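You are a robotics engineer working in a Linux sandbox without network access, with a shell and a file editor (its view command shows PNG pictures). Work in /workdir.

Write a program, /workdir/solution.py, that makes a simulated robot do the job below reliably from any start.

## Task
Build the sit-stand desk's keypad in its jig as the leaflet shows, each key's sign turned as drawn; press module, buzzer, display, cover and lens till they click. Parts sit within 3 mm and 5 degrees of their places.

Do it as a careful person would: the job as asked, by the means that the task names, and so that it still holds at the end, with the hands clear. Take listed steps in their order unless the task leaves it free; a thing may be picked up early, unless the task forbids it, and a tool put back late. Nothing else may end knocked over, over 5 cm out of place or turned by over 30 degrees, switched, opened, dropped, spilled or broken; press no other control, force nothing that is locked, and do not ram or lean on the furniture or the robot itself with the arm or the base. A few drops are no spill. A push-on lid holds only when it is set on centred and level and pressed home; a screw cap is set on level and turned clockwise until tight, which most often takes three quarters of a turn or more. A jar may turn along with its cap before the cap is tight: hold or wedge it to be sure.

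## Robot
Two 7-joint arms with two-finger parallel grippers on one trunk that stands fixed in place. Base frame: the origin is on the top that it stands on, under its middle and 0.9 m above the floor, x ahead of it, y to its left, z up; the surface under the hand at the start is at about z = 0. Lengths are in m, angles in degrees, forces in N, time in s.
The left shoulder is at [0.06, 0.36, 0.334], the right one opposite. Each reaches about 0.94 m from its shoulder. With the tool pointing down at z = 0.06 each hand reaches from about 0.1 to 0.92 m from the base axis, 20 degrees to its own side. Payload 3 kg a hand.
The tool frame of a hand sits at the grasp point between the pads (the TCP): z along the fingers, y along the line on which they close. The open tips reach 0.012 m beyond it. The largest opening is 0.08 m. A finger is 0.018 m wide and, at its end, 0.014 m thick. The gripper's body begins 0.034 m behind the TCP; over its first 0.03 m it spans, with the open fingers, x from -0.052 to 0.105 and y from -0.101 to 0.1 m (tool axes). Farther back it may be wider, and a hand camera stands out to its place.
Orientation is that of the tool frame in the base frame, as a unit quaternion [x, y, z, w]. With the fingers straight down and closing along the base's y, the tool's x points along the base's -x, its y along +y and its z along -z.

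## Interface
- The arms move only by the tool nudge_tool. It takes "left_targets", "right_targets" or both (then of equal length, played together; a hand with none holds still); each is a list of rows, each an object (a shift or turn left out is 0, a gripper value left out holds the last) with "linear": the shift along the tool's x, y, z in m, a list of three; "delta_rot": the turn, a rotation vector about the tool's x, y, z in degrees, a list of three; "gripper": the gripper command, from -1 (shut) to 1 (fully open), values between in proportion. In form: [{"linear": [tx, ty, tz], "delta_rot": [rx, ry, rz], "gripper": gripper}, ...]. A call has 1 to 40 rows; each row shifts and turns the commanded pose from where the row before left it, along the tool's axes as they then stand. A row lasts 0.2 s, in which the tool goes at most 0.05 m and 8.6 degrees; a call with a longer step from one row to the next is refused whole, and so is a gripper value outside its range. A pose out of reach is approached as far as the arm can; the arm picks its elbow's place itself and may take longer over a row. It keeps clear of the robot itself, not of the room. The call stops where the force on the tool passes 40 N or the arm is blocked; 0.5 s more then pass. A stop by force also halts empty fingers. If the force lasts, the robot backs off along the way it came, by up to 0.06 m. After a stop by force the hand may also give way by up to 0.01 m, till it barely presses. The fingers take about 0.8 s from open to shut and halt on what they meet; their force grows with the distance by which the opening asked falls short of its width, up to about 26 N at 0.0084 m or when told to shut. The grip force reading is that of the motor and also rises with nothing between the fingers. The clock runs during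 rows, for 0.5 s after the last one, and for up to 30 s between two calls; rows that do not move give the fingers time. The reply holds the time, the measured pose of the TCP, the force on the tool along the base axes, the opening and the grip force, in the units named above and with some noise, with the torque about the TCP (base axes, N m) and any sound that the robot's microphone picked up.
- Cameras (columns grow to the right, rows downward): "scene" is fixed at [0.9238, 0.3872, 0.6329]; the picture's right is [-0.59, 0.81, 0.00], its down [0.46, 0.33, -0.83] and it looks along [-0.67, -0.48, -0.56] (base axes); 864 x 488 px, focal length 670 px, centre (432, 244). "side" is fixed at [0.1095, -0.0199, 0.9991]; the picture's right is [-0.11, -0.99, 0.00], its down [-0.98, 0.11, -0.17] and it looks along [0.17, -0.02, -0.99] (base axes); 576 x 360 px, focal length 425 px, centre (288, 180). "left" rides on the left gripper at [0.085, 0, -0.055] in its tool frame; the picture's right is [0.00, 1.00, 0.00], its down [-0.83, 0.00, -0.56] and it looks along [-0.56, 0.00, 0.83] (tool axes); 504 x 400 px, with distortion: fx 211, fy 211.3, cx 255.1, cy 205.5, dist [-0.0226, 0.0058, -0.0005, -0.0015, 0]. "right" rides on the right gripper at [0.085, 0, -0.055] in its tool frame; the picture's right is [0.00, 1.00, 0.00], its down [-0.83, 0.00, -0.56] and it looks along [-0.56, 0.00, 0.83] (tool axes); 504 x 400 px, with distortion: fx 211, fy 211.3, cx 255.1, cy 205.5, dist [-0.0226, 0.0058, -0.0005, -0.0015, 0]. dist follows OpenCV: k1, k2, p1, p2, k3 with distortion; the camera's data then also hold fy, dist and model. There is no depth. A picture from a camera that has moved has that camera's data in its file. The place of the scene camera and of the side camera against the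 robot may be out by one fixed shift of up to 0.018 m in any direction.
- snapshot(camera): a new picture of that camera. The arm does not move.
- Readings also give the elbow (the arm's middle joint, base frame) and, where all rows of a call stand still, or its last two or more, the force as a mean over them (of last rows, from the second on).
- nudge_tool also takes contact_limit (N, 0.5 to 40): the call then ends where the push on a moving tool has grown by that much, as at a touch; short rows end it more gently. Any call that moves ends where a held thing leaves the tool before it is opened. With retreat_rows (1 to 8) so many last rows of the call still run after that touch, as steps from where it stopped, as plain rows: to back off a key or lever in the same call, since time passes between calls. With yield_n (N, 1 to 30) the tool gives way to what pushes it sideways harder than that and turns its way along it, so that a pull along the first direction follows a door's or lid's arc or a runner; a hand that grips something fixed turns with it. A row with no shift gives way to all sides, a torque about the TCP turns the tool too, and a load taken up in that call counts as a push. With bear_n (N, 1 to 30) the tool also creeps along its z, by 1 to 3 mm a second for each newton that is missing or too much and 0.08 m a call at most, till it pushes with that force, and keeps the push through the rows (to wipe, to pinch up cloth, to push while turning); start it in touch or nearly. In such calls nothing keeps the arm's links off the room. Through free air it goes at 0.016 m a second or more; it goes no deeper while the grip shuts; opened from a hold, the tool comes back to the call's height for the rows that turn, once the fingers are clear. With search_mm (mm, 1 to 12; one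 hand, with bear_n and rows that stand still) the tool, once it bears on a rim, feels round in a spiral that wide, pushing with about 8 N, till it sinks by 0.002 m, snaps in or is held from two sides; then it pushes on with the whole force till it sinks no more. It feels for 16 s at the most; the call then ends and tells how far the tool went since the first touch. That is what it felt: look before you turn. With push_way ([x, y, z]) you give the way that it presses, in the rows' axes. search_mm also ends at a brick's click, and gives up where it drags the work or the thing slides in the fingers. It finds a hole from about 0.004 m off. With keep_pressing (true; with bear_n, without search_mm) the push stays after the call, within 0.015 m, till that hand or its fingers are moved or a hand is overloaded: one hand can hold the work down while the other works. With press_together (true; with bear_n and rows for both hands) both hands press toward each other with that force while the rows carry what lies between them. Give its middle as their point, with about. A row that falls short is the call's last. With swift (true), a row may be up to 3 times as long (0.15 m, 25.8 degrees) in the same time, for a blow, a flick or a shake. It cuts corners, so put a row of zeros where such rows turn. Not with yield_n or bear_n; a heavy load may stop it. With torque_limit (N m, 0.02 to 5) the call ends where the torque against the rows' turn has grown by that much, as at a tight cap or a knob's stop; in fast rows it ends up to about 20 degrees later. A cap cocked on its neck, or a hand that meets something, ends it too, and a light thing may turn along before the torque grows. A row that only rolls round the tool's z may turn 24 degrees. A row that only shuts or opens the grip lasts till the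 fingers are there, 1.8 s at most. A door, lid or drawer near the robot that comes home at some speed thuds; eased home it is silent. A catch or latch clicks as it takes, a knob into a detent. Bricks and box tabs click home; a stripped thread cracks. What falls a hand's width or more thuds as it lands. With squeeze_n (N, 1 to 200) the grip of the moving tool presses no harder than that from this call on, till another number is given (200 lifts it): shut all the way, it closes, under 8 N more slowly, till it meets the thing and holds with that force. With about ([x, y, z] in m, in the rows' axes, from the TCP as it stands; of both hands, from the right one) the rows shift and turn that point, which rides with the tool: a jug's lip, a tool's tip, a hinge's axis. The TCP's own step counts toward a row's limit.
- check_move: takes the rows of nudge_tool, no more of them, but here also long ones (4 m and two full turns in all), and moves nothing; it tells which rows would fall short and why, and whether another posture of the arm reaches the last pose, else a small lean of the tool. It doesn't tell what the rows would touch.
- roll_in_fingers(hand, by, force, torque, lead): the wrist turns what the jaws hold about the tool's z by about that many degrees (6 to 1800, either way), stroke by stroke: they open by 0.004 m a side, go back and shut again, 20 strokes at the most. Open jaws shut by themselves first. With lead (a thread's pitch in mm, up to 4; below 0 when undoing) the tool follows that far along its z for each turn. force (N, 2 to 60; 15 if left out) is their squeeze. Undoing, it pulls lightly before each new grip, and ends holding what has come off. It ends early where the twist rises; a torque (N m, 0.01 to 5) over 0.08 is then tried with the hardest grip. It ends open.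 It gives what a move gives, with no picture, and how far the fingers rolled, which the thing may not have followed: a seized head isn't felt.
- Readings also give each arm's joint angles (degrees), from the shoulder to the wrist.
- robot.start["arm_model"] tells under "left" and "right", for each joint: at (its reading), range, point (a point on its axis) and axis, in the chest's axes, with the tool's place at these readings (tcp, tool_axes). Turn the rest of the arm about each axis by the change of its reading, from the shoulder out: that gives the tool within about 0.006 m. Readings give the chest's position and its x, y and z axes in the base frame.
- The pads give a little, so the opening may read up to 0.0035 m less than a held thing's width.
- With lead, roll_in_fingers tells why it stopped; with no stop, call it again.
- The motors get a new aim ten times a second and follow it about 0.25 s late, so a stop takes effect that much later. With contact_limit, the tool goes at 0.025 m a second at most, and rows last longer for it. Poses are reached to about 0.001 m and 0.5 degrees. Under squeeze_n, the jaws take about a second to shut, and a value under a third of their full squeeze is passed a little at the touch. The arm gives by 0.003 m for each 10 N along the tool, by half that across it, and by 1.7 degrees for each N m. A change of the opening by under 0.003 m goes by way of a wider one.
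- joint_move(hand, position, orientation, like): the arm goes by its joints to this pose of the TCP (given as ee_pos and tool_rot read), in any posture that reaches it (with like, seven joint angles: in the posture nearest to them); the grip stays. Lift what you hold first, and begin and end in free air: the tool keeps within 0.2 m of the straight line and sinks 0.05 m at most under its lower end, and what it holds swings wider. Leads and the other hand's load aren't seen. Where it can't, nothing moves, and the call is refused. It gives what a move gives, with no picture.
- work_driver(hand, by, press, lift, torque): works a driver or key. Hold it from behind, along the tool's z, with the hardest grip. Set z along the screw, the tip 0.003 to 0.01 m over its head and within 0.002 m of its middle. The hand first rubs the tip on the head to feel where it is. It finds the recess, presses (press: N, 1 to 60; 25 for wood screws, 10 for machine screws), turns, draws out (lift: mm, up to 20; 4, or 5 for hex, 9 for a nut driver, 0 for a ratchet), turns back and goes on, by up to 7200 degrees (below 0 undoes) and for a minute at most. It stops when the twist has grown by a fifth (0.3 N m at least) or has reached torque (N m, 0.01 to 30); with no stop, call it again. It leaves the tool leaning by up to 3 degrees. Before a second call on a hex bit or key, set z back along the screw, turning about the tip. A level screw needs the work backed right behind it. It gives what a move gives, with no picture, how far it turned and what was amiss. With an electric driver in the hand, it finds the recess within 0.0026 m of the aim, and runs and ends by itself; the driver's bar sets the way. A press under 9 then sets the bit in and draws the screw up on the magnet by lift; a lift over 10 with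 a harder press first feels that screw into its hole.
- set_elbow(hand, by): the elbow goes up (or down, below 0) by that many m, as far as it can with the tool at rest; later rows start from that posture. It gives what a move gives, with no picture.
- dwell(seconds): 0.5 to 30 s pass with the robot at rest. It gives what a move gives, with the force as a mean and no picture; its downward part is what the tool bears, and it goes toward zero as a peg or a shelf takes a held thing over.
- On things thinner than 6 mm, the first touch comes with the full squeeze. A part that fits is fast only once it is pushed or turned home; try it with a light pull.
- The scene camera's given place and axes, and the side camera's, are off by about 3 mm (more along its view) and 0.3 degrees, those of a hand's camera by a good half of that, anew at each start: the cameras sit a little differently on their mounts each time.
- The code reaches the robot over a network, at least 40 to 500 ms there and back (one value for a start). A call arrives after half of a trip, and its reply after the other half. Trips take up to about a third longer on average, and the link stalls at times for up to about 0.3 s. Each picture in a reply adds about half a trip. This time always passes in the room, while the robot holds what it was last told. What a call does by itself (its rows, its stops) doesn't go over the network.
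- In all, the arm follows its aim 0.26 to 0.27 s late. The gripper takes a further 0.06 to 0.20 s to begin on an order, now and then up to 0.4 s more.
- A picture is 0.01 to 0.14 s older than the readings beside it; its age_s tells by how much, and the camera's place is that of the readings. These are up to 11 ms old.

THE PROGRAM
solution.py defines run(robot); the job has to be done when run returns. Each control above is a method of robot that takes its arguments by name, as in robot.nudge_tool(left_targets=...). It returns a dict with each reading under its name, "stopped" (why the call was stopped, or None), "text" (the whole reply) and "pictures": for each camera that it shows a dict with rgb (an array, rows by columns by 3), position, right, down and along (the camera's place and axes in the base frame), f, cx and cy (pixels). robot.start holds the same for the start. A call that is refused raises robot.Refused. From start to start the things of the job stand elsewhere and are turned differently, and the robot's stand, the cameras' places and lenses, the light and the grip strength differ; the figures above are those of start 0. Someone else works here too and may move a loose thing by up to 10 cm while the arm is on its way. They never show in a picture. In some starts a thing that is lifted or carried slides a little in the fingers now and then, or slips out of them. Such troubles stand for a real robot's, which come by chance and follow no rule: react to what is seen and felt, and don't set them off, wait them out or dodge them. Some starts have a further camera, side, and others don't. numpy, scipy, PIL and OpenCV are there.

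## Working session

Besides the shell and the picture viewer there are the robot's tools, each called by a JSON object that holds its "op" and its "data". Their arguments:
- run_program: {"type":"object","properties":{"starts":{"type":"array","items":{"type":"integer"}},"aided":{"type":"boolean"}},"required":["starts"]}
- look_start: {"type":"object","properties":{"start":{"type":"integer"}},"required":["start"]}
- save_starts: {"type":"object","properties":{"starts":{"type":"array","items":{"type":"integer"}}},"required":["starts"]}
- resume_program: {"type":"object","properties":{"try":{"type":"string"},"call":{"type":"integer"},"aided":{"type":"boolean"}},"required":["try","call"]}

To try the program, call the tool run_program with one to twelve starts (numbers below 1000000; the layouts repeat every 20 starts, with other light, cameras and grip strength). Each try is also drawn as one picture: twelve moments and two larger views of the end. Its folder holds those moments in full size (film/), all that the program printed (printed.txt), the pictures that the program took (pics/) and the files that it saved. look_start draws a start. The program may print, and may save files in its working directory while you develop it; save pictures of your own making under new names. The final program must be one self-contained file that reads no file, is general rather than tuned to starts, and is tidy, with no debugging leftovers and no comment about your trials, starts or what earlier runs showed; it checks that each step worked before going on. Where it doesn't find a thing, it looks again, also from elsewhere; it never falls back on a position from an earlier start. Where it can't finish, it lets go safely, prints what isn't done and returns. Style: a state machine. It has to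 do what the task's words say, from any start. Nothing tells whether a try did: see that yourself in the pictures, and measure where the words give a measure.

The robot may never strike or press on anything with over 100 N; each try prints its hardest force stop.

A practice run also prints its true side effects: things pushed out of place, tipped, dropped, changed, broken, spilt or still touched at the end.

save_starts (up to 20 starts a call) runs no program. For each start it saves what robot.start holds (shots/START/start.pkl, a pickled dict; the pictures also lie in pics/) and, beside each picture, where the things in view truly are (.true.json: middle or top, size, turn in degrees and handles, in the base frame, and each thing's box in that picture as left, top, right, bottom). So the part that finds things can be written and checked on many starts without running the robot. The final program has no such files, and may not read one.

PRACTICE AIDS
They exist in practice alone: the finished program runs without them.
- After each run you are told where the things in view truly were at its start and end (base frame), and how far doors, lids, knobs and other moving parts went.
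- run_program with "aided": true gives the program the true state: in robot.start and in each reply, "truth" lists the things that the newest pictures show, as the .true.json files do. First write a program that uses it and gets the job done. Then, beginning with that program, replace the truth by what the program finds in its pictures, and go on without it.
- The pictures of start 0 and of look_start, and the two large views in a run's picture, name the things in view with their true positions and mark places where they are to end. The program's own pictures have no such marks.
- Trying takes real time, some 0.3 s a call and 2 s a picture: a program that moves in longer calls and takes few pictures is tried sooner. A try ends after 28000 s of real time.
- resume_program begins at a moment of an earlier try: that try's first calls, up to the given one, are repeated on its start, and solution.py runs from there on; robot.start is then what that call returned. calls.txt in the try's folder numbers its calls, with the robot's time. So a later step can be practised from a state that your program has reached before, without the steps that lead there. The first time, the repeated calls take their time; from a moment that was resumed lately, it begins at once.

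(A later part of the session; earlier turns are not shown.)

View /workdir/v/ver.png

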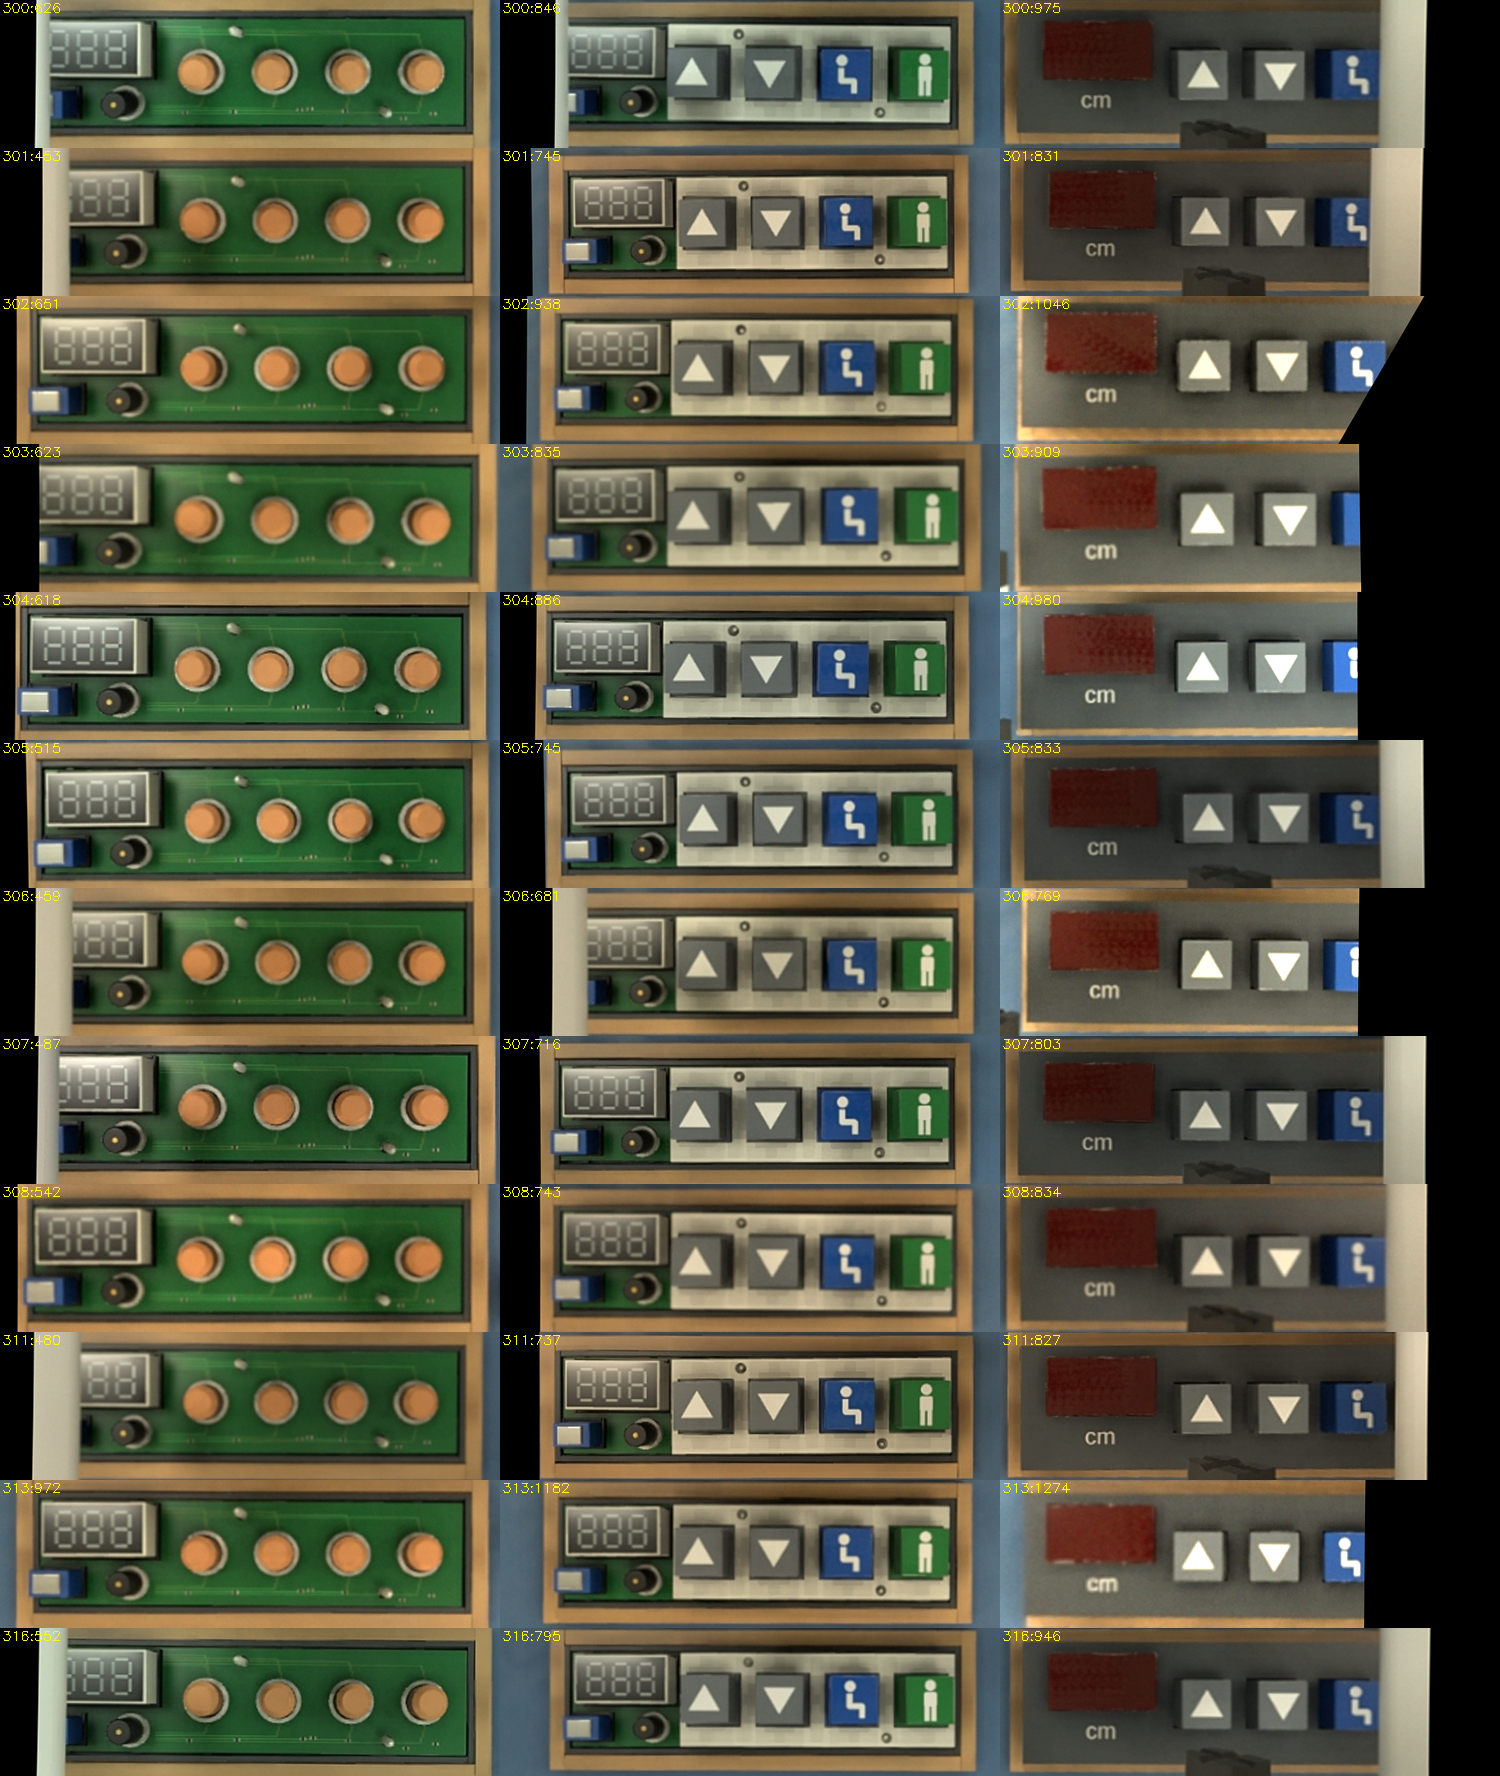

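```bash
cd /workdir && ls runs/047_start304 && grep -n -i "force\b.*40\|passed\|stopped\|blocked" runs/047_start304/calls.txt | head -20; cat runs/047_start304/printed.txt; head -5 runs/047_start304/calls.txt
```

```text
calls.txt
film
film.png
pics
printed.txt
solution.py
circuit board: stopped in row 7 (right hand): the held thing left the tool; the commanded pose is now the measured one
key frame: stopped in row 7 (left hand): the held thing left the tool; the commanded pose is now the measured one
The keypad is built.
1 5.6 s nudge_tool
2 9.6 s nudge_tool
3 9.8 s check_move
4 9.9 s check_move
5 14.8 s nudge_tool
```

View /workdir/runs/047_start304/film.png

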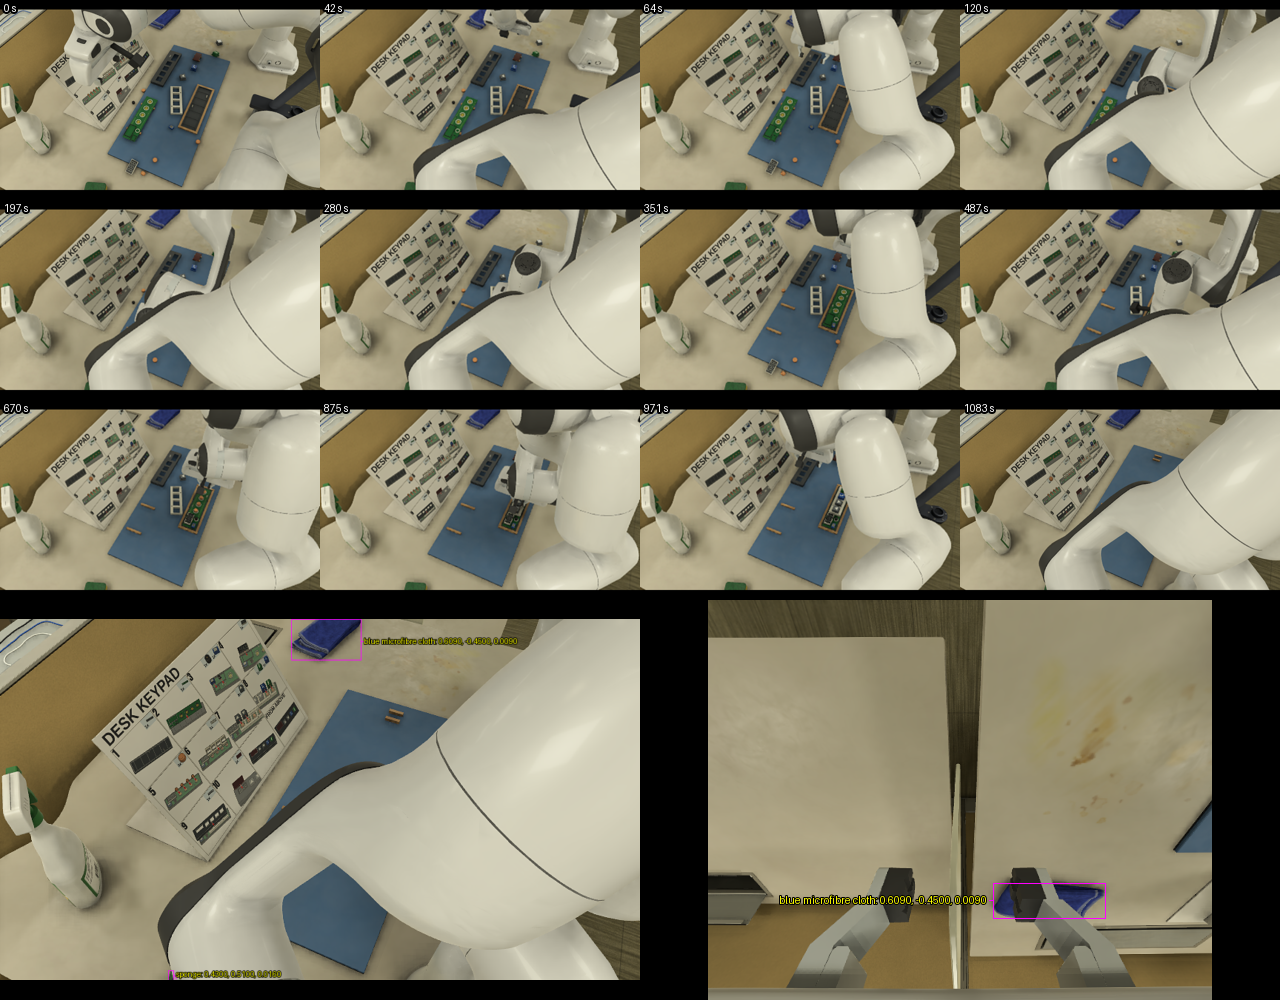

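```bash
cd /workdir && awk '{print NF}' runs/047_start304/calls.txt | sort | uniq -c; awk 'NF>4' runs/047_start304/calls.txt | head; ls runs/047_start304/film; cat dev/mk.sh; cat dev/mki.sh; cat dev/trace.py; grep -n "stopped" solution.py
```

```text
    930 4
00_0s.png
01_42s.png
02_64s.png
03_120s.png
04_197s.png
05_280s.png
06_351s.png
07_487s.png
08_670s.png
09_875s.png
10_971s.png
11_1083s.png
#!/bin/bash
cd /workdir; dev/build.sh src/[a-z]_*.py dev/trace.py dev/recorder.py
#!/bin/bash
# usage: mki.sh "{step: expected drops}" steps
cd /workdir; printf "\n_CHANCE = $1\n_LAST = $2\n" > /tmp/chance.py; dev/build.sh src/[a-z]_*.py /tmp/chance.py dev/inject.py dev/trace.py dev/recorder.py


# ================= development only: logs the states
def pp(P): return ' '.join('%.2f'%v for v in np.r_[P[:3,3]*1e3,turn_of(P[:3,:3]@turn(Z,-yaw_of(P)))[:2],yaw_of(P)])
def _wrap(cls,name,after=None,before=None):
    f=getattr(cls,name)
    def g(*a,**k):
        b=before(*a,**k) if before else None
        try: r=f(*a,**k)
        except Exception as e:
            if not isinstance(e,Trouble) and not getattr(e,'_seen',0): e._seen=1; log('EXC',_tb.format_exc()); _print('EXC',repr(e)[:200])
            raise
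        if after: after(r,b,*a,**k)
        return r
    setattr(cls,name,g)
def _state_before(name):
    def f(job):
        globals()['JOB']=job
        log(f'{name} #{REC._n} t={REC.clock} cpu={_time.process_time():.0f} {job.arm.side} {job.step.kind.name if job.step else ""}')
        if name in('CHOOSE_GRASP','NEXT_STEP'):
            _pickle.dump((REC._n,name,[(t.kind.name,t.pose,t.score) for t in job.bench.loose],{STEPS.index(s):t.pose for s,t in job.bench.built.items()},job.bench.jig,[vars(b) for b in (job.bench.mat,job.bench.leaflet,*job.bench.risers)],[(a.mount.error,np.median(a.mount.offsets,axis=0),a.mount.white,a.mount.contrast) for a in job.arms]),_STATES); _STATES.flush()
    return f
_STATES=open('states.pkl','wb')
for _s in State:
    if _s is not State.END: _wrap(Job,_s.name.lower(),before=_state_before(_s.name))
_wrap(Job,'choose_grasp',after=lambda r,b,j: r in(State.PICK,State.INSPECT) and log('   plan',j.plan.arm.side,j.plan.thing.kind.name,'direct' if j.plan.seat is not None else 'shift','cost %.1f'%j.plan.cost,'open %.0f'%(j.plan.opening*1e3),'grasp',pp(j.plan.grasp@make_pose(rotation=DOWN))))
_wrap(Job,'calibrate',after=lambda r,b,j: log('   jig',pp(r),j.arm.mount.error*[1e3,1e3,1e3,1,1,1,1e2]))
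_wrap(Bench,'add',after=lambda r,b,s,t: log('   found',t.kind.name,pp(t.pose),'%.2f'%t.score))
_wrap(Bench,'measure',before=lambda s,t,v:t.pose,after=lambda r,b,s,t,v: log('   measure',t.kind.name,pp(t.pose),'%.2f'%t.score,'moved %.1f'%(np.linalg.norm(t.pose[:3,3]-b[:3,3])*1e3),len(v)))
_wrap(Bench,'drop_vanished',before=lambda s,v,**k:list(s.loose),after=lambda r,b,s,v,**k:[log('   vanished',t.kind.name,pp(t.pose)) for t in b if t not in s.loose])
_wrap(Bench,'measure_placed',after=lambda r,b,s,st,v: log('   placed',st.kind.name,pp(inverse(s.place_of(st))@r.pose),'%.2f'%r.score,len(v)))
_wrap(Bench,'line_up',after=lambda r,b,s,g,v,bl:[log('   guide',g.name,pp(inverse(s.jig)@t.pose)) for t in s.built.values() if t.kind is g])
def _z(j):
    if j.held and j.plan.seat is not None and _STATE_NOW()=='insert': return pp(inverse(j.bench.place_of(j.step))@j.arm.pose@j.grip@inverse(j.plan.seat)@j.step.pose)
    return pp(j.arm.pose@make_pose(rotation=DOWN))
def _STATE_NOW():
    import sys
    f=sys._getframe()
    while f:
        if f.f_code.co_name=='insert': return 'insert'
        f=f.f_back
for _n in('feel','bear'):
    _wrap(Arm,_n,after=lambda r,b,a,*x,_n=_n,**k: log('  ',_n,r,x[0] if _n=='bear' else '',k or '',_z(JOB),a.force))
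_wrap(Arm,'settle',after=lambda r,b,a,g,**k: log('   settle',np.round((a.pose[:3,3]-g[:3,3])*1e3,1),'%.1f'%gap_between(a.pose,g)[1]))
_wrap(Arm,'grip',after=lambda r,b,a,w: log('   closed %.1f'%(a.opening*1e3)))
_wrap(Job,'unwind',before=lambda j:(pp(j.arm.pose@make_pose(rotation=DOWN)),np.round(j.arm.joints)),after=lambda r,b,j: log('   unwound',j.arm.side,*b,'->',pp(j.arm.pose@make_pose(rotation=DOWN)),np.round(j.arm.joints)))
_fit=fit_shape
def fit_shape(shape,start,views,freedom,*a,**k):
    r=_fit(shape,start,views,freedom,*a,**k)
    if freedom[1]==0.2: _G.append((r,views[0]))
    return r
_G=[]
def _grip(r,b,j,v):
    if _G:
        for f in (_G[0][0],max((g[0] for g in _G[1:]),key=lambda f:f.score)):
            c=j.held.kind.shape.centre; e=v.tool@j.grip
            log('   inhand',np.round(v.tool[:3,:3].T@(apply(f.pose,c)-apply(e,c))*1e3,1),np.round(v.tool[:3,:3].T@turn_of(f.pose[:3,:3]@e[:3,:3].T),1),'%.2f'%f.score,f.count)
    _G.clear()
_wrap(Job,'measure_held',after=_grip)
_print=print
def print(*a):
    log('PRINT',*a); ('DROP' in a[0] or 'left the tool' in a[0]) or _print(*[str(x)[:90] for x in a])
1208:        self.stopped = reply.get('stopped') or ''
1306:        self.aim = end if not self.stopped and distance < 3 * MM and angle < 1 else self.pose
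1307:        return not self.stopped and distance < 12 * MM and angle < 4
1358:        if not self.stopped:
1818:            raise Trouble(self.arm.stopped or 'the hand did not arrive')
1830:            if arm.stopped:
1831:                raise Trouble(arm.stopped)
2120:            raise Trouble(arm.stopped or 'it does not come up')
2291:        knocked = re.search('limit at|blocked', arm.stopped)
```

```bash
cd /workdir && sed -n 1190,1420p solution.py
```

```text
class Arm:
    """One arm: keeps track of its commanded pose and turns poses into rows."""

    def __init__(self, robot, side, sounds):
        self.robot, self.side, self.sounds = robot, side, sounds
        self.sign = 1 if side == 'left' else -1
        start = robot.start
        self.shoulder = np.array(start['chest position']) + start['arm_model'][side]['point'][0]
        self.bases = self.shoulder[:2] * [[1, 1], [1, -1]]
        self.posts = [posts_round(base) for base in self.bases]
        self.rest = tool_pose((0.3, 0.62 * self.sign, 0.2), 0)
        self.stood_back = 0     # degrees by which the idle arm is turned backward from its rest
        self.mount = Mount()
        self.read(start)
        self.aim, self.width = self.pose, self.opening

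    def read(self, reply):
        self.stopped = reply.get('stopped') or ''
        self.pose = make_pose(reply[self.side + '_ee_pos'],
                              Rotation.from_quat(reply[self.side + '_tool_rot']).as_matrix())
        self.opening = reply[self.side + '_opening']
        self.force = np.array(reply[self.side + '_force'])
        self.joints = reply[self.side + '_joint angles']
        self.sounds += re.findall('snap|click|pop', str(reply.get('heard')))

    @property
    def resting(self):
        return self.stood_back > 0 or gap_between(self.pose, self.rest)[0] < 0.03

    @property
    def holds(self):
        """Whether the fingers still stand as far apart as the thing that they took is wide."""
        return self.opening > self.width - 4 * MM

    @property
    def wound_up(self):
        """Whether the upper arm or the forearm is rolled so far round that little is in reach."""
        return max(abs(self.joints[2]), abs(self.joints[4])) > 110

    def wrist(self, pose):
        """A pose as yaw, lean and twist; the yaw is counted the way that the wrist can get there."""
        lean = swing(-Z, pose[:3, 2])
        yaw = yaw_of(make_pose(rotation=turn(-lean) @ pose[:3, :3] @ DOWN))
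        reach = pose[:3, 3] - self.shoulder
        middle = np.degrees(np.arctan2(reach[1], reach[0])) - 45 * self.sign
        return middle + wrap(yaw - middle), lean, abs(wrap(yaw - middle))

    def effort(self, pose):
        """How awkward it is for the arm to work at a pose and to rise from it; beyond 10 it is not worth trying."""
        reach = apply(pose, -WRIST_BACK * Z) - self.shoulder
        risen = reach + Z * np.clip(-reach[2], 0, 0.05)

        def passes(post):
            along = np.clip((post - self.bases[0]) @ reach[:2] / (reach[:2] @ reach[:2]), 0, 1)
            return np.linalg.norm(self.bases[0] + along * reach[:2] - post)

        fold = (risen @ risen + WRIST_ASIDE ** 2 - FOLDED ** 2) / (
            2 * WRIST_ASIDE * np.sqrt(risen @ risen - (risen @ pose[:3, 2]) ** 2 + 1e-9))
        if fold < 0.5 or np.linalg.norm(reach) > STRETCHED or passes(MAST[1].pose[:2, 3]) < 0.1:
            return np.inf
        tightness = (max(0, 1.1 - fold) / 0.18, max(0, 0.195 - passes(self.bases[1])) / 0.018)
        return (np.square(tightness).sum() + (self.wrist(pose)[2] / 150) ** 4
                + ((np.linalg.norm(reach[:2]) - 0.44) / 0.3) ** 2)

    def crowding(self, pose, opening):
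        """A cost like the effort, for a hand that comes near the base of either arm."""
        nearest = np.linalg.norm(self.bases - pose[:2, 3], axis=1).argmin()
        if np.linalg.norm(pose[:2, 3] - self.bases[nearest]) > 0.26:
            return 0.0
        balls = hand_balls(round(opening / MM))
        room = min((post.distance(apply(pose, balls[:, :3])) - balls[:, 3]).min() for post in self.posts[nearest])
        return (max(0, 4 * MM - room) / (1.5 * MM)) ** 2

    def strain(self, pose, opening):
        return self.effort(pose) + self.crowding(pose, opening)

    def roomy(self, pose):
        """The pose, moved so far from the arm's own base that the hand is free to rise and to turn."""
        away = (apply(pose, -WRIST_BACK * Z) - self.shoulder) * [1, 1, 0]
        return shifted(pose, unit(away) * max(0, ROOMY - np.linalg.norm(away)))

    def course(self, start, goal):
        """Points from start to goal: a straight line, bent where it comes near the arm's own base."""
        points = np.linspace(start, goal, 41) - self.shoulder
        radii = np.hypot(points[:, 0], points[:, 1])
        points[:, :2] *= np.maximum(1, min(ROOMY, radii[0], radii[-1]) / radii)[:, None]
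        return points + self.shoulder

    def path(self, start, goals, step, turn_step=7.5):
        poses = []
        for goal in goals:
            (yaw0, lean0, _), (yaw1, lean1, _) = self.wrist(start), self.wrist(goal)
            distance, angle = gap_between(start, goal)
            if angle < 30 and distance < 0.1:
                yaw1 = yaw0 + wrap(yaw1 - yaw0)
            course = self.course(start[:3, 3], goal[:3, 3])
            length = 40 * np.linalg.norm(np.diff(course, axis=0), axis=1).max()
            sweep = abs(yaw1 - yaw0) + np.linalg.norm(lean1 - lean0)
            count = max(1, int(np.ceil(max(length / step, sweep / turn_step) - 1e-6)))
            for t in np.arange(1, count + 1) / count:
                rotation = turn(lean0 + t * (lean1 - lean0)) @ turn(Z, yaw0 + t * (yaw1 - yaw0)) @ DOWN
                poses.append(make_pose([np.interp(40 * t, np.arange(41), c) for c in course.T], rotation))
            start = goal
        return poses

    @staticmethod
    def rows(start, poses):
        steps = [inverse(a) @ b for a, b in zip([start] + poses, poses)]
        return [{'linear': s[:3, 3].tolist(), 'delta_rot': turn_of(s[:3, :3]).tolist()} for s in steps]

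    def send(self, rows, end, **options):
        """Runs rows that should end at a pose. Tells whether they did."""
        reply = self.robot.nudge_tool(**{self.side + '_targets': rows}, **options)
        self.read(reply)
        distance, angle = gap_between(self.pose, end)
        self.aim = end if not self.stopped and distance < 3 * MM and angle < 1 else self.pose
        return not self.stopped and distance < 12 * MM and angle < 4

    def move(self, *goals, step=0.04, **options):
        poses = self.path(self.aim, goals, step)
        for first in range(0, len(poses), 40):
            piece = poses[first:first + 40]
            if not self.send(self.rows(self.aim, piece), piece[-1], **options):
                return False
        return True

    def can_reach(self, *goals):
        paths = (self.path(self.aim, goals, 0.04 * scale, 7.5 * scale) for scale in (1, 2, 4, 8))
        rows = self.rows(self.aim, next(poses for poses in paths if len(poses) <= 40))
        try:
            reply = self.robot.check_move(**{self.side + '_targets': rows})
        except self.robot.Refused:
            return False
        return 'short' not in reply['text']

    def move_by_joints(self, goal):
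        """Goes to a pose in free air, into an easy posture. Where that is refused, the arm stays as it is."""
        orientation = Rotation.from_matrix(goal[:3, :3]).as_quat().tolist()
        with suppress(self.robot.Refused):
            self.read(self.robot.set_elbow(hand=self.side, by=0.3))
            self.read(self.robot.joint_move(hand=self.side, position=goal[:3, 3].tolist(),
                                            orientation=orientation, like=EASY_POSTURE))
        self.aim = self.pose

    def stand_back(self, angle):
        """Turns the idle arm about its base, which takes its shoulder out of the other arm's way."""
        base = make_pose(self.shoulder)
        if angle != self.stood_back:
            self.move(*[base @ flat_pose(NEITHER, part * self.sign) @ inverse(base) @ self.rest
                        for part in np.linspace(self.stood_back, angle, 5)[1:]])
        self.stood_back = angle

    def settle(self, goal, gains=(0.7, 0.45, 0.3)):
        """Brings the tool onto a goal close by. It lands with some scatter, so the corrections fade."""
        for gain in gains:
            miss = goal[:3, 3] - self.pose[:3, 3]
            twist = turn_of(goal[:3, :3] @ self.pose[:3, :3].T)
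            self.move(make_pose(self.aim[:3, 3] + gain * miss, turn(gain * twist) @ self.aim[:3, :3]))

    def feel(self, shift, limit=3, step=2 * MM):
        """Shifts the tool slowly. Tells whether it got there without a touch."""
        return self.move(shifted(self.aim, shift), step=step, contact_limit=limit)

    def bear(self, force, shifts=(NEITHER,) * 8, **options):
        """Pushes along the fingers with a force while the tool shifts, then eases off where it has got to."""
        self.send([{'linear': (shift @ self.aim[:3, :3]).tolist()} for shift in shifts], self.aim,
                  bear_n=force, **options)
        if not self.stopped:
            push = max(0.0, -self.force @ self.pose[:3, 2])
            self.send([{'linear': [0, 0, -GIVE * push]}], self.pose)

    def wiggle(self, centre, radius):
        """Bears lightly on the work and circles round a place, so that a part on a rim drops in."""
        circle = [centre + radius * turn(Z, angle) @ X for angle in range(0, 361, 30)]
        self.bear(3, np.diff([self.pose[:3, 3], *[centre] * 3, *circle, *[centre] * 3], axis=0) * [1, 1, 0])

    def set_width(self, width):
        self.width = float(np.clip(width, 0, FULL_OPENING))
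        self.send([{'gripper': 2 * self.width / FULL_OPENING - 1}, {}, {}], self.aim, squeeze_n=FULL_SQUEEZE)

    def open_to(self, width, leeway=3 * MM):
        """Sets the empty fingers to a width, unless they are about there."""
        if max(abs(self.width - width), abs(self.opening - width)) > leeway:
            self.set_width(width)
            if abs(self.opening - width) > 3 * MM:
                raise Trouble('the fingers are blocked')

    def grip(self, least):
        """Closes the fingers gently, and then with the full squeeze, unless they have closed beyond a width."""
        self.send([{'gripper': -1}], self.aim, squeeze_n=GENTLE)
        if self.opening > least:
            self.send([{'gripper': -1}, {}], self.aim, squeeze_n=FULL_SQUEEZE)
        self.width = self.opening

    def look(self):
        picture = self.robot.snapshot(camera=self.side)['pictures'][self.side]
        return View(picture, self.pose, self.width, self.mount)


# ---------------------------------------------------------------- planning grasps and routes

HOVER = 35 * MM                 # how far from a grasp the hand stops to look
CORRIDOR = (1, 0.6, 0.4, 0.25, 0.12)        # shares of that way, at which it is checked for room
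CARRY_HEIGHT = 46 * MM          # of the lowest point of hand and load
LEAST_HEIGHT = 34 * MM          # the same, where the arm has no room to rise
PITCHES = np.arange(-26, 51, 2)
LEANS = (0, -26, -18, -10, 10, 20, 30, 38, 44, 49)
DEPTHS = (6, 8.5, 10, 11.2, 12.2, 13)       # mm from a thing's middle back to the TCP
SLIPS = (0, -15, 15, -30, 30, -45, 45)      # mm by which the pads may sit off a long thing's middle
WIDEST = 0.066
PAD = 9 * MM                    # half the width of a finger


@dataclass(eq=False)
class Plan:
    arm: Arm
    thing: Thing
    grasp: np.ndarray
    cost: float
    risk: float = 0                     # the share of the cost that comes of a poor hold or a strained arm
    spares: tuple = (14, 7)             # mm by which the fingers may open wider than the thing
    opening: float = 0                  # of the fingers as they come down
    seat: np.ndarray = None             # the thing's pose on the keypad; None if it is only to be laid down better
    seating: np.ndarray = None          # the tool's pose as it puts the thing in
    handle: float = 0                   # the width of the handle by which the thing is taken, if any

    @property
    def tools(self):
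        return [self.grasp] if self.seat is None else [self.seating, self.grasp]
```

```bash
cd /workdir && sed -n 1770,1870p solution.py; echo ......; sed -n 2095,2326p solution.py
```

```text
        self.inspected = None               # the thing that was last measured from close by
        self.placed = None                  # the thing that lies at the step's place and is yet to be checked
        self.astray = None                  # where a thing was last, if it has just gone missing
        self.barred = []                    # arms and tool poses that went wrong or are out of reach
        self.unmovable = []                 # things for which there was no other spot
        self.flaws = []                     # what is amiss with the parts that are in
        self.reviewed = False               # whether the parts that the step will cover are known to lie right
        self.sag = 0.0                      # how far the held thing seems to have slid toward the fingertips
        self.scans = self.looks = self.misses = self.presses = 0
        self.scan_shifts = itertools.cycle(SCAN_SHIFTS)
        self.visits = Counter()

    def run(self):
        state = State.CLEAR_VIEW
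        while state is not State.END:
            self.visits[state] += 1
            if self.visits[state] > LIMITS.get(state, np.inf):
                state = State.LEAVE
            try:
                state = getattr(self, state.name.lower())()
            except Exception as trouble:        # whatever went wrong, the hand must not be left in the work
                print(f'{self.step.kind.name if self.step else "keypad"}: {trouble}')
                state = State.END if state is State.LEAVE else State.RECOVER
        left = [step.kind.name for step in STEPS if step not in self.bench.built] + self.flaws
        print('Not done: ' + ', '.join(left) if left else 'The keypad is built.')

    @property
    def latched(self):
        """Whether the step's part has clicked, if it has a catch, and each catch that popped has taken again."""
        pops = self.sounds.count('pop')
        return len(self.sounds) - pops >= pops + self.step.clicks

    # -------- moving and looking

    def use(self, arm):
        """Puts the other arm out of the way."""
        if arm is not self.arm:
            self.park()
            self.arm = arm
            arm.stand_back(0)

    def park(self):
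        if not self.arm.resting:
            self.loosen()
            self.travel(self.arm.rest)

    def go(self, *goals, **options):
        if not self.arm.move(*goals, **options):
            raise Trouble(self.arm.stopped or 'the hand did not arrive')

    def reach(self, goal):
        """Takes the hand to a goal by the first free route that the arm can follow. Tells whether it got there."""
        arm = self.arm
        for failed in range(3):
            routes = self.planner.routes(arm, goal, arm.width, self.held, self.grip)
            route = next((route for route in itertools.islice(routes, failed, 6) if arm.can_reach(*route)), None)
            if route is None:
                break
            if arm.move(*route):
                return True
            if arm.stopped:
                raise Trouble(arm.stopped)
        return False

    def travel(self, goal):
        if not self.reach(goal):
            self.unwind()
            if not self.reach(goal):
                raise Trouble('no free way for the hand')

    def unwind(self):
        """Works the hand up and out into the open as far as the arm lets it, and there takes up an easy posture."""
        arm, points = self.arm, hand_points(self.arm.width, self.held, self.grip)
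        middle = tool_pose((0.38, 0.15 * arm.sign, 0.3), 0)
        onward = [lambda pose: shifted(pose, 0.05 * Z), arm.roomy, inward,
                  lambda pose: make_pose(middle[:3, 3], pose[:3, :3])]
        for further in onward * 2:
            goal = further(arm.aim)
            if (gap_between(arm.aim, middle)[0] > 0.05 and gap_between(arm.aim, goal)[0] > 5 * MM
                    and self.planner.is_free_way(arm, arm.aim, [goal, goal], points, MM)):
                arm.move(goal)
        if arm.pose[2, 3] > 0.15:
            arm.move_by_joints(middle)

    def loosen(self):
        if self.arm.wound_up:
            self.unwind()

    def can_work_at(self, tool):
        arm, above = self.arm, backed_off(tool, HOVER)
        idle = next(other for other in self.arms if other is not arm)
        if idle.resting and np.linalg.norm((apply(tool, -WRIST_BACK * Z) - idle.shoulder)[:2]) < 0.2:
            idle.stand_back(110)
        return any(arm.can_reach(by_way(arm.aim), by_way(above), above, tool) for by_way in (arm.roomy, inward))

    def is_barred(self, plan):
        return (plan.seat is None and plan.thing in self.unmovable
                or any(arm is plan.arm and np.less(gap_between(pose, tool), near).all()
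                       for arm, pose, near in self.barred for tool in plan.tools))

    def is_in_reach(self, plan):
......
        arm.open_to(plan.opening)
        self.go(backed_off(plan.grasp, HOVER))
        self.barred.append((arm, plan.grasp, LIKE_POSE))
        if not self.descend(plan.grasp):
            self.astray = thing.centre
            raise Trouble('the fingers met something on the way down')
        bite = apply(thing.pose, thing.kind.shape.skin)[:, 2].max() - apply(plan.grasp, TIP * Z)[2]
        if thing.kind is BOARD and (plan.handle or bite < 2 * MM):
            arm.feel(plan.grasp[:3, 2] * (4 * MM if plan.handle else 2.6 * MM - bite), limit=2, step=MM)
        width = plan.handle or width_in(thing.kind, grip_of(thing, arm.pose))
        arm.grip(width - 4 * MM)
        if not -4 * MM < arm.opening - width < (2 if plan.seat is not None else 6) * MM:
            if arm.opening > 2 * MM:
                arm.set_width(plan.opening)
            else:
                self.bench.forget(thing)
                self.astray = thing.centre
            raise Trouble('the fingers did not close on it')
        grip = inverse(plan.grasp) @ thing.pose if plan.handle else grip_of(thing, arm.pose)
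        self.held, self.grip, arm.width = thing, grip, max(width, arm.opening)
        self.bench.loose.remove(thing)
        self.misses = self.presses = 0
        lift = min((12 * MM * way / way[2] for way in (Z, Z - plan.grasp[:3, 2], -plan.grasp[:3, 2])),
                   key=lambda lift: sum(arm.crowding(shifted(arm.aim, share * lift), width) for share in (0.5, 1)))
        if not arm.feel(lift, limit=8, step=4 * MM):
            raise Trouble(arm.stopped or 'it does not come up')
        self.barred.pop()
        return State.LAY_DOWN if plan.seat is None else State.CARRY

    def reach_free_spot(self):
        layings = self.planner.layings(self.arm, self.held, self.grip, self.arm.width)
        return any(self.can_work_at(tool) and self.reach(shifted(tool, 12 * MM * Z))
                   for tool in itertools.islice(layings, 12))

    def lay_down(self):
        arm, held, bench = self.arm, self.held, self.bench
        if not self.reach_free_spot():
            self.unwind()
            if not self.reach_free_spot():
                print(f'{held.kind.name}: there is no free spot for it, so it goes back')
                self.unmovable.append(held)
                self.travel(shifted(held.pose @ inverse(self.grip), 12 * MM * Z))
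        lowest = apply(arm.pose, hand_points(arm.width, held, self.grip))[:, 2].min()
        if arm.feel(-7 * MM * Z):
            arm.feel(-Z * (lowest - 4 * MM), step=MM)
        self.release(10 * MM)
        if tilt_of(held.pose) > 8:
            bench.loose.remove(held)
            self.astray = held.centre
        if self.visits[State.LAY_DOWN] % 4 == 0:
            self.unwind()
        self.barred = [(arm, pose, near) for arm, pose, near in self.barred if near is not SAME_POSE]
        return State.CHOOSE_GRASP

    def release(self, spare):
        """Lets the held thing go, which makes it a loose thing again, and backs off as far as the arm can."""
        arm = self.arm
        self.held.pose = arm.pose @ self.grip
        self.bench.loose.append(self.held)
        self.held = None
        arm.set_width(arm.width + spare)
        arm.move(backed_off(arm.aim, HOVER), step=0.02)

    # -------- states: putting a part in

    def tool_goal(self):
        return self.bench.place_of(self.step) @ inverse(self.step.pose) @ self.plan.seat @ inverse(self.grip)

    def carry(self):
        arm, step = self.arm, self.step
        hover = shifted(self.tool_goal(), Z * (step.entry + 18) * MM)
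        if gap_between(arm.pose, hover)[0] < 0.03:
            self.go(hover)
        else:
            self.travel(hover)
        view = arm.look()
        fit = self.measure_held(view)
        expected, centre = view.tool @ self.grip, step.kind.shape.centre
        distance, angle = gap_between(expected, fit.pose)
        if step.kind.small:
            rays = unit(np.array([apply(expected, centre), apply(fit.pose, centre)]) - view.eye)
            distance = np.linalg.norm(rays[1] - rays[0]) * np.linalg.norm(expected[:3, 3] - view.eye)
        if abs(arm.opening - arm.width) > 4 * MM or fit.score < 0.25:
            raise Trouble('it is not in the fingers as it was')
        if distance > 1.7 * MM or angle > (10 if step.kind.small else 1):
            print(f'{step.kind.name}: it has slid in the fingers')
            self.grip = inverse(view.tool) @ fit.pose
            self.misses += 1
            can_go_on = (not step.kind.small and self.misses < 4 and angle < 15
                         and self.planner.has_room(step, self.tool_goal(), arm.width))
            return State.CARRY if can_go_on else State.LAY_DOWN
        self.sag = max(0.0, (apply(fit.pose, centre) - apply(expected, centre)) @ view.tool[:3, 2])
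        self.bench.line_up(step.guide, [view], step.kind.shape.blocks_at(view.tool @ self.grip, 1 * MM))
        return State.INSERT

    def measure_held(self, view):
        """The held part as it sits in the fingers, between which it can only slide and pivot."""
        shape, axes, expected = self.held.kind.shape, view.tool[:3, :3], view.tool @ self.grip
        starts = [slide(shape, shape.turned(expected, turn(self.grip[1, :3], pitch)), [view], 6 * MM,
                        axes=(0.3 * axes[:, 0], axes[:, 2])).pose for pitch in (0, -3, 3, -7, 7, -14, 14)]
        plain, *others = [fit_shape(shape, start, [view], (0.5, 0.2, 1.0, 0.1, 3, 0.1), (3, 2, 1.5), axes=axes)
                          for start in [expected, *starts]]
        return max([plain] + [fit for fit in others if fit.score > plain.score + 0.1], key=lambda fit: fit.score)

    def insert(self):
        arm, step = self.arm, self.step
        goal = self.tool_goal()
        rest = max(min(self.sag, 2 * MM), self.bench.place_of(step)[2, 3] + step.floor * MM - apply(goal, TIP * Z)[2])

        def is_above(height):
            return arm.holds and not (step.clicks and self.latched) and arm.pose[2, 3] - goal[2, 3] - rest > height

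        def lower():
            arm.feel(Z * (goal[2, 3] - 3 * MM - arm.pose[2, 3]))

        above = shifted(goal, Z * (step.entry + 2) * MM)
        self.go(above, step=0.01)
        arm.settle(above)
        lower()
        for radius in (0.8 * MM, 1.4 * MM):
            if is_above(0.9 * MM):
                arm.wiggle(goal[:3, 3], radius)
                lower()
        if is_above(1.4 * MM) and step.kind is not DOME:
            arm.bear(8, search_mm=3)
        if is_above(1.4 * MM):
            print(f'{step.kind.name}: it does not go in')
            self.go(shifted(arm.aim, Z * (step.entry + 4) * MM), step=0.004)
            self.misses += 1
            if self.misses < 2:
                return State.CARRY
            self.astray = self.bench.place_of(step)[:3, 3]
            return State.LAY_DOWN
        self.placed = self.held
        self.release(6 * MM)
        return State.CHECK

    def check(self):
        arm, step, bench = self.arm, self.step, self.bench
        place = bench.place_of(step)
        thing = bench.measure_placed(step, [arm.look()] + self.second_look(place[:3, 3], arm.aim))
        bench.loose.remove(self.placed)
        on_place = thing.score > 0.4 and bench.is_on_place(step, thing)
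        home = on_place and np.less(bench.offset(step, thing)[1:], (1.5 * MM, 4.5)).all()
        elsewhere = thing.score > 0.6 and np.greater(bench.offset(step, thing), (3.5 * MM, 4 * MM, 8)).any()
        sprung = home and not self.latched and 'pop' in self.sounds and self.presses >= PRESSES
        if sprung:
            self.flaws.append(f'a catch that sprang open as the {step.kind.name} went in')
        if sprung or self.latched and (not elsewhere if step.clicks else home):
            bench.record(step, thing.pose if home else bench.place_of(step))
            return State.NEXT_STEP
        if on_place or thing.score > FOUND:
            bench.loose.append(thing)
            self.placed = thing
        else:
            self.astray = place[:3, 3]
        if on_place and self.presses < PRESSES:
            return State.PRESS
        raise Trouble('it is not home')

    def press(self):
        """Presses the part home. A pop may have come from any catch, so then the others in reach are pressed too."""
        heard, covered = len(self.sounds), COVER in (self.step.kind, self.step.guide)
        others = [step for step in self.bench.built
                  if 'pop' in self.sounds and step.clicks and (step.kind is COVER or not covered)]
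        self.presses += 1
        for step in [self.step, *others]:
            self.push(step, (6, 10, 15, 22) if step.clicks and (self.presses > 1 or not others) else (6,))
            if self.latched:
                break
        if len(self.sounds) > heard:
            self.presses = 0
        self.arm.set_width(self.step.kind.shape.size[1] + 0.02)
        return State.CHECK

    def push(self, step, forces):
        """Pushes on a part with the fingertips, no harder than it takes, since more can spring a catch again."""
        arm, size, place = self.arm, step.kind.shape.size, self.bench.place_of(step)
        arm.set_width(max(0.0, size[1] - 0.026) if size[1] > 0.03 else 0.0)
        yaw = min((yaw_of(place), yaw_of(place) + 180), key=lambda yaw: arm.effort(tool_pose(place[:3, 3], yaw)))
        for share in (0,) if step.kind.small else (0, -0.42, 0.42):
            top = tool_pose(apply(place, (share * size[0], 0, size[2] + TIP)), yaw)
            self.travel(shifted(top, 10 * MM * Z))
            heard = len(self.sounds)
            arm.feel(-14 * MM * Z)
            for force in forces:
                if len(self.sounds) == heard:
                    arm.bear(force)
            self.go(backed_off(arm.aim, HOVER), step=0.02)
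            if len(self.sounds) > heard:
                break

    # -------- states: when it goes wrong, and the end

    def recover(self):
        arm = self.arm
        knocked = re.search('limit at|blocked', arm.stopped)
        if self.bench.jig is None or self.step is None:
            arm.move(backed_off(arm.aim, 0.02))
            return State.SURVEY if self.bench.leaflet else State.CLEAR_VIEW
        if self.held:
            arm.send([{}] * 3, arm.aim)
            if arm.holds:
                if knocked:
                    self.unwind()
                return State.LAY_DOWN
            self.held, self.astray, self.reviewed = None, arm.pose[:3, 3] * [1, 1, 0], False
            arm.set_width(arm.width + 6 * MM)
        elif knocked and self.plan:
            self.barred.append((arm, self.plan.grasp, ROUGH_POSE))
        if not arm.move(backed_off(arm.aim, max(0.0, CARRY_HEIGHT + TIP - arm.pose[2, 3])), step=0.01) or knocked:
            self.unwind()
        self.inspected = None
        return State.CHOOSE_GRASP

    def leave(self):
        arm = self.arm
        if self.held:
            arm.feel(-Z * arm.pose[2, 3])
            arm.set_width(arm.width + 8 * MM)
            self.held = None
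            arm.move(backed_off(arm.aim, HOVER), step=0.02)
        try:
            self.park()
        except Trouble:
            arm.move(shifted(arm.aim, 0.1 * Z))
        return State.END


def run(robot):
    cv2.setNumThreads(1)
    Job(robot).run()
```

```bash
cd /workdir && for d in runs/045_start* runs/047_start*; do cmp -s $d/solution.py solution.py || echo "differs: $d"; done; ls -d runs/045_start* runs/047_start* | wc -l; cat runs/045_start*/printed.txt runs/047_start*/printed.txt | sed -E 's/^[a-z ]+: //; s/stopped in row [0-9]+ \((left|right) hand\): //' | sort | uniq -c | sort -rn; python3 -m py_compile solution.py && echo compiles; grep -nE "^(import|from) " solution.py; grep -nE "open\(|np\.load|imread|pickle|truth|/workdir|start [0-9]+|layout|trial" solution.py; sed -n 1,25p solution.py
```

```text
24
     24 The keypad is built.
     14 the held thing left the tool; the commanded pose is now the measured one
      7 the fingers did not close on it
      6 it has slid in the fingers
      4 there is no way to take it
      2 the fingers met something on the way down
      1 it is not in the fingers as it was
compiles
8:import itertools
9:import re
10:from collections import Counter
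11:from contextlib import suppress
12:from dataclasses import dataclass, field
13:from enum import Enum, auto
14:from functools import cache, cached_property
16:import cv2
17:import numpy as np
18:from scipy.optimize import differential_evolution
19:from scipy.spatial.transform import Rotation
"""Builds the sit-stand desk's keypad in its jig.

The hands' cameras find the mat, the jig and the parts by fitting the parts' edges to the pictures. A state machine
(Job) then works through the leaflet's steps: it looks at a part from close by, takes it, checks it in the fingers,
puts it in by feel, and checks it by eye and by its click. A part that is moved, slips or falls is looked for again.
Lengths are in m unless they are said to be in mm, angles are in degrees, and poses are 4 x 4 matrices.
"""
import itertools
import re
from collections import Counter
from contextlib import suppress
from dataclasses import dataclass, field
from enum import Enum, auto
from functools import cache, cached_property

import cv2
import numpy as np
from scipy.optimize import differential_evolution
from scipy.spatial.transform import Rotation

MM = 0.001
X, Y, Z = np.eye(3)


# ---------------------------------------------------------------- geometry
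```

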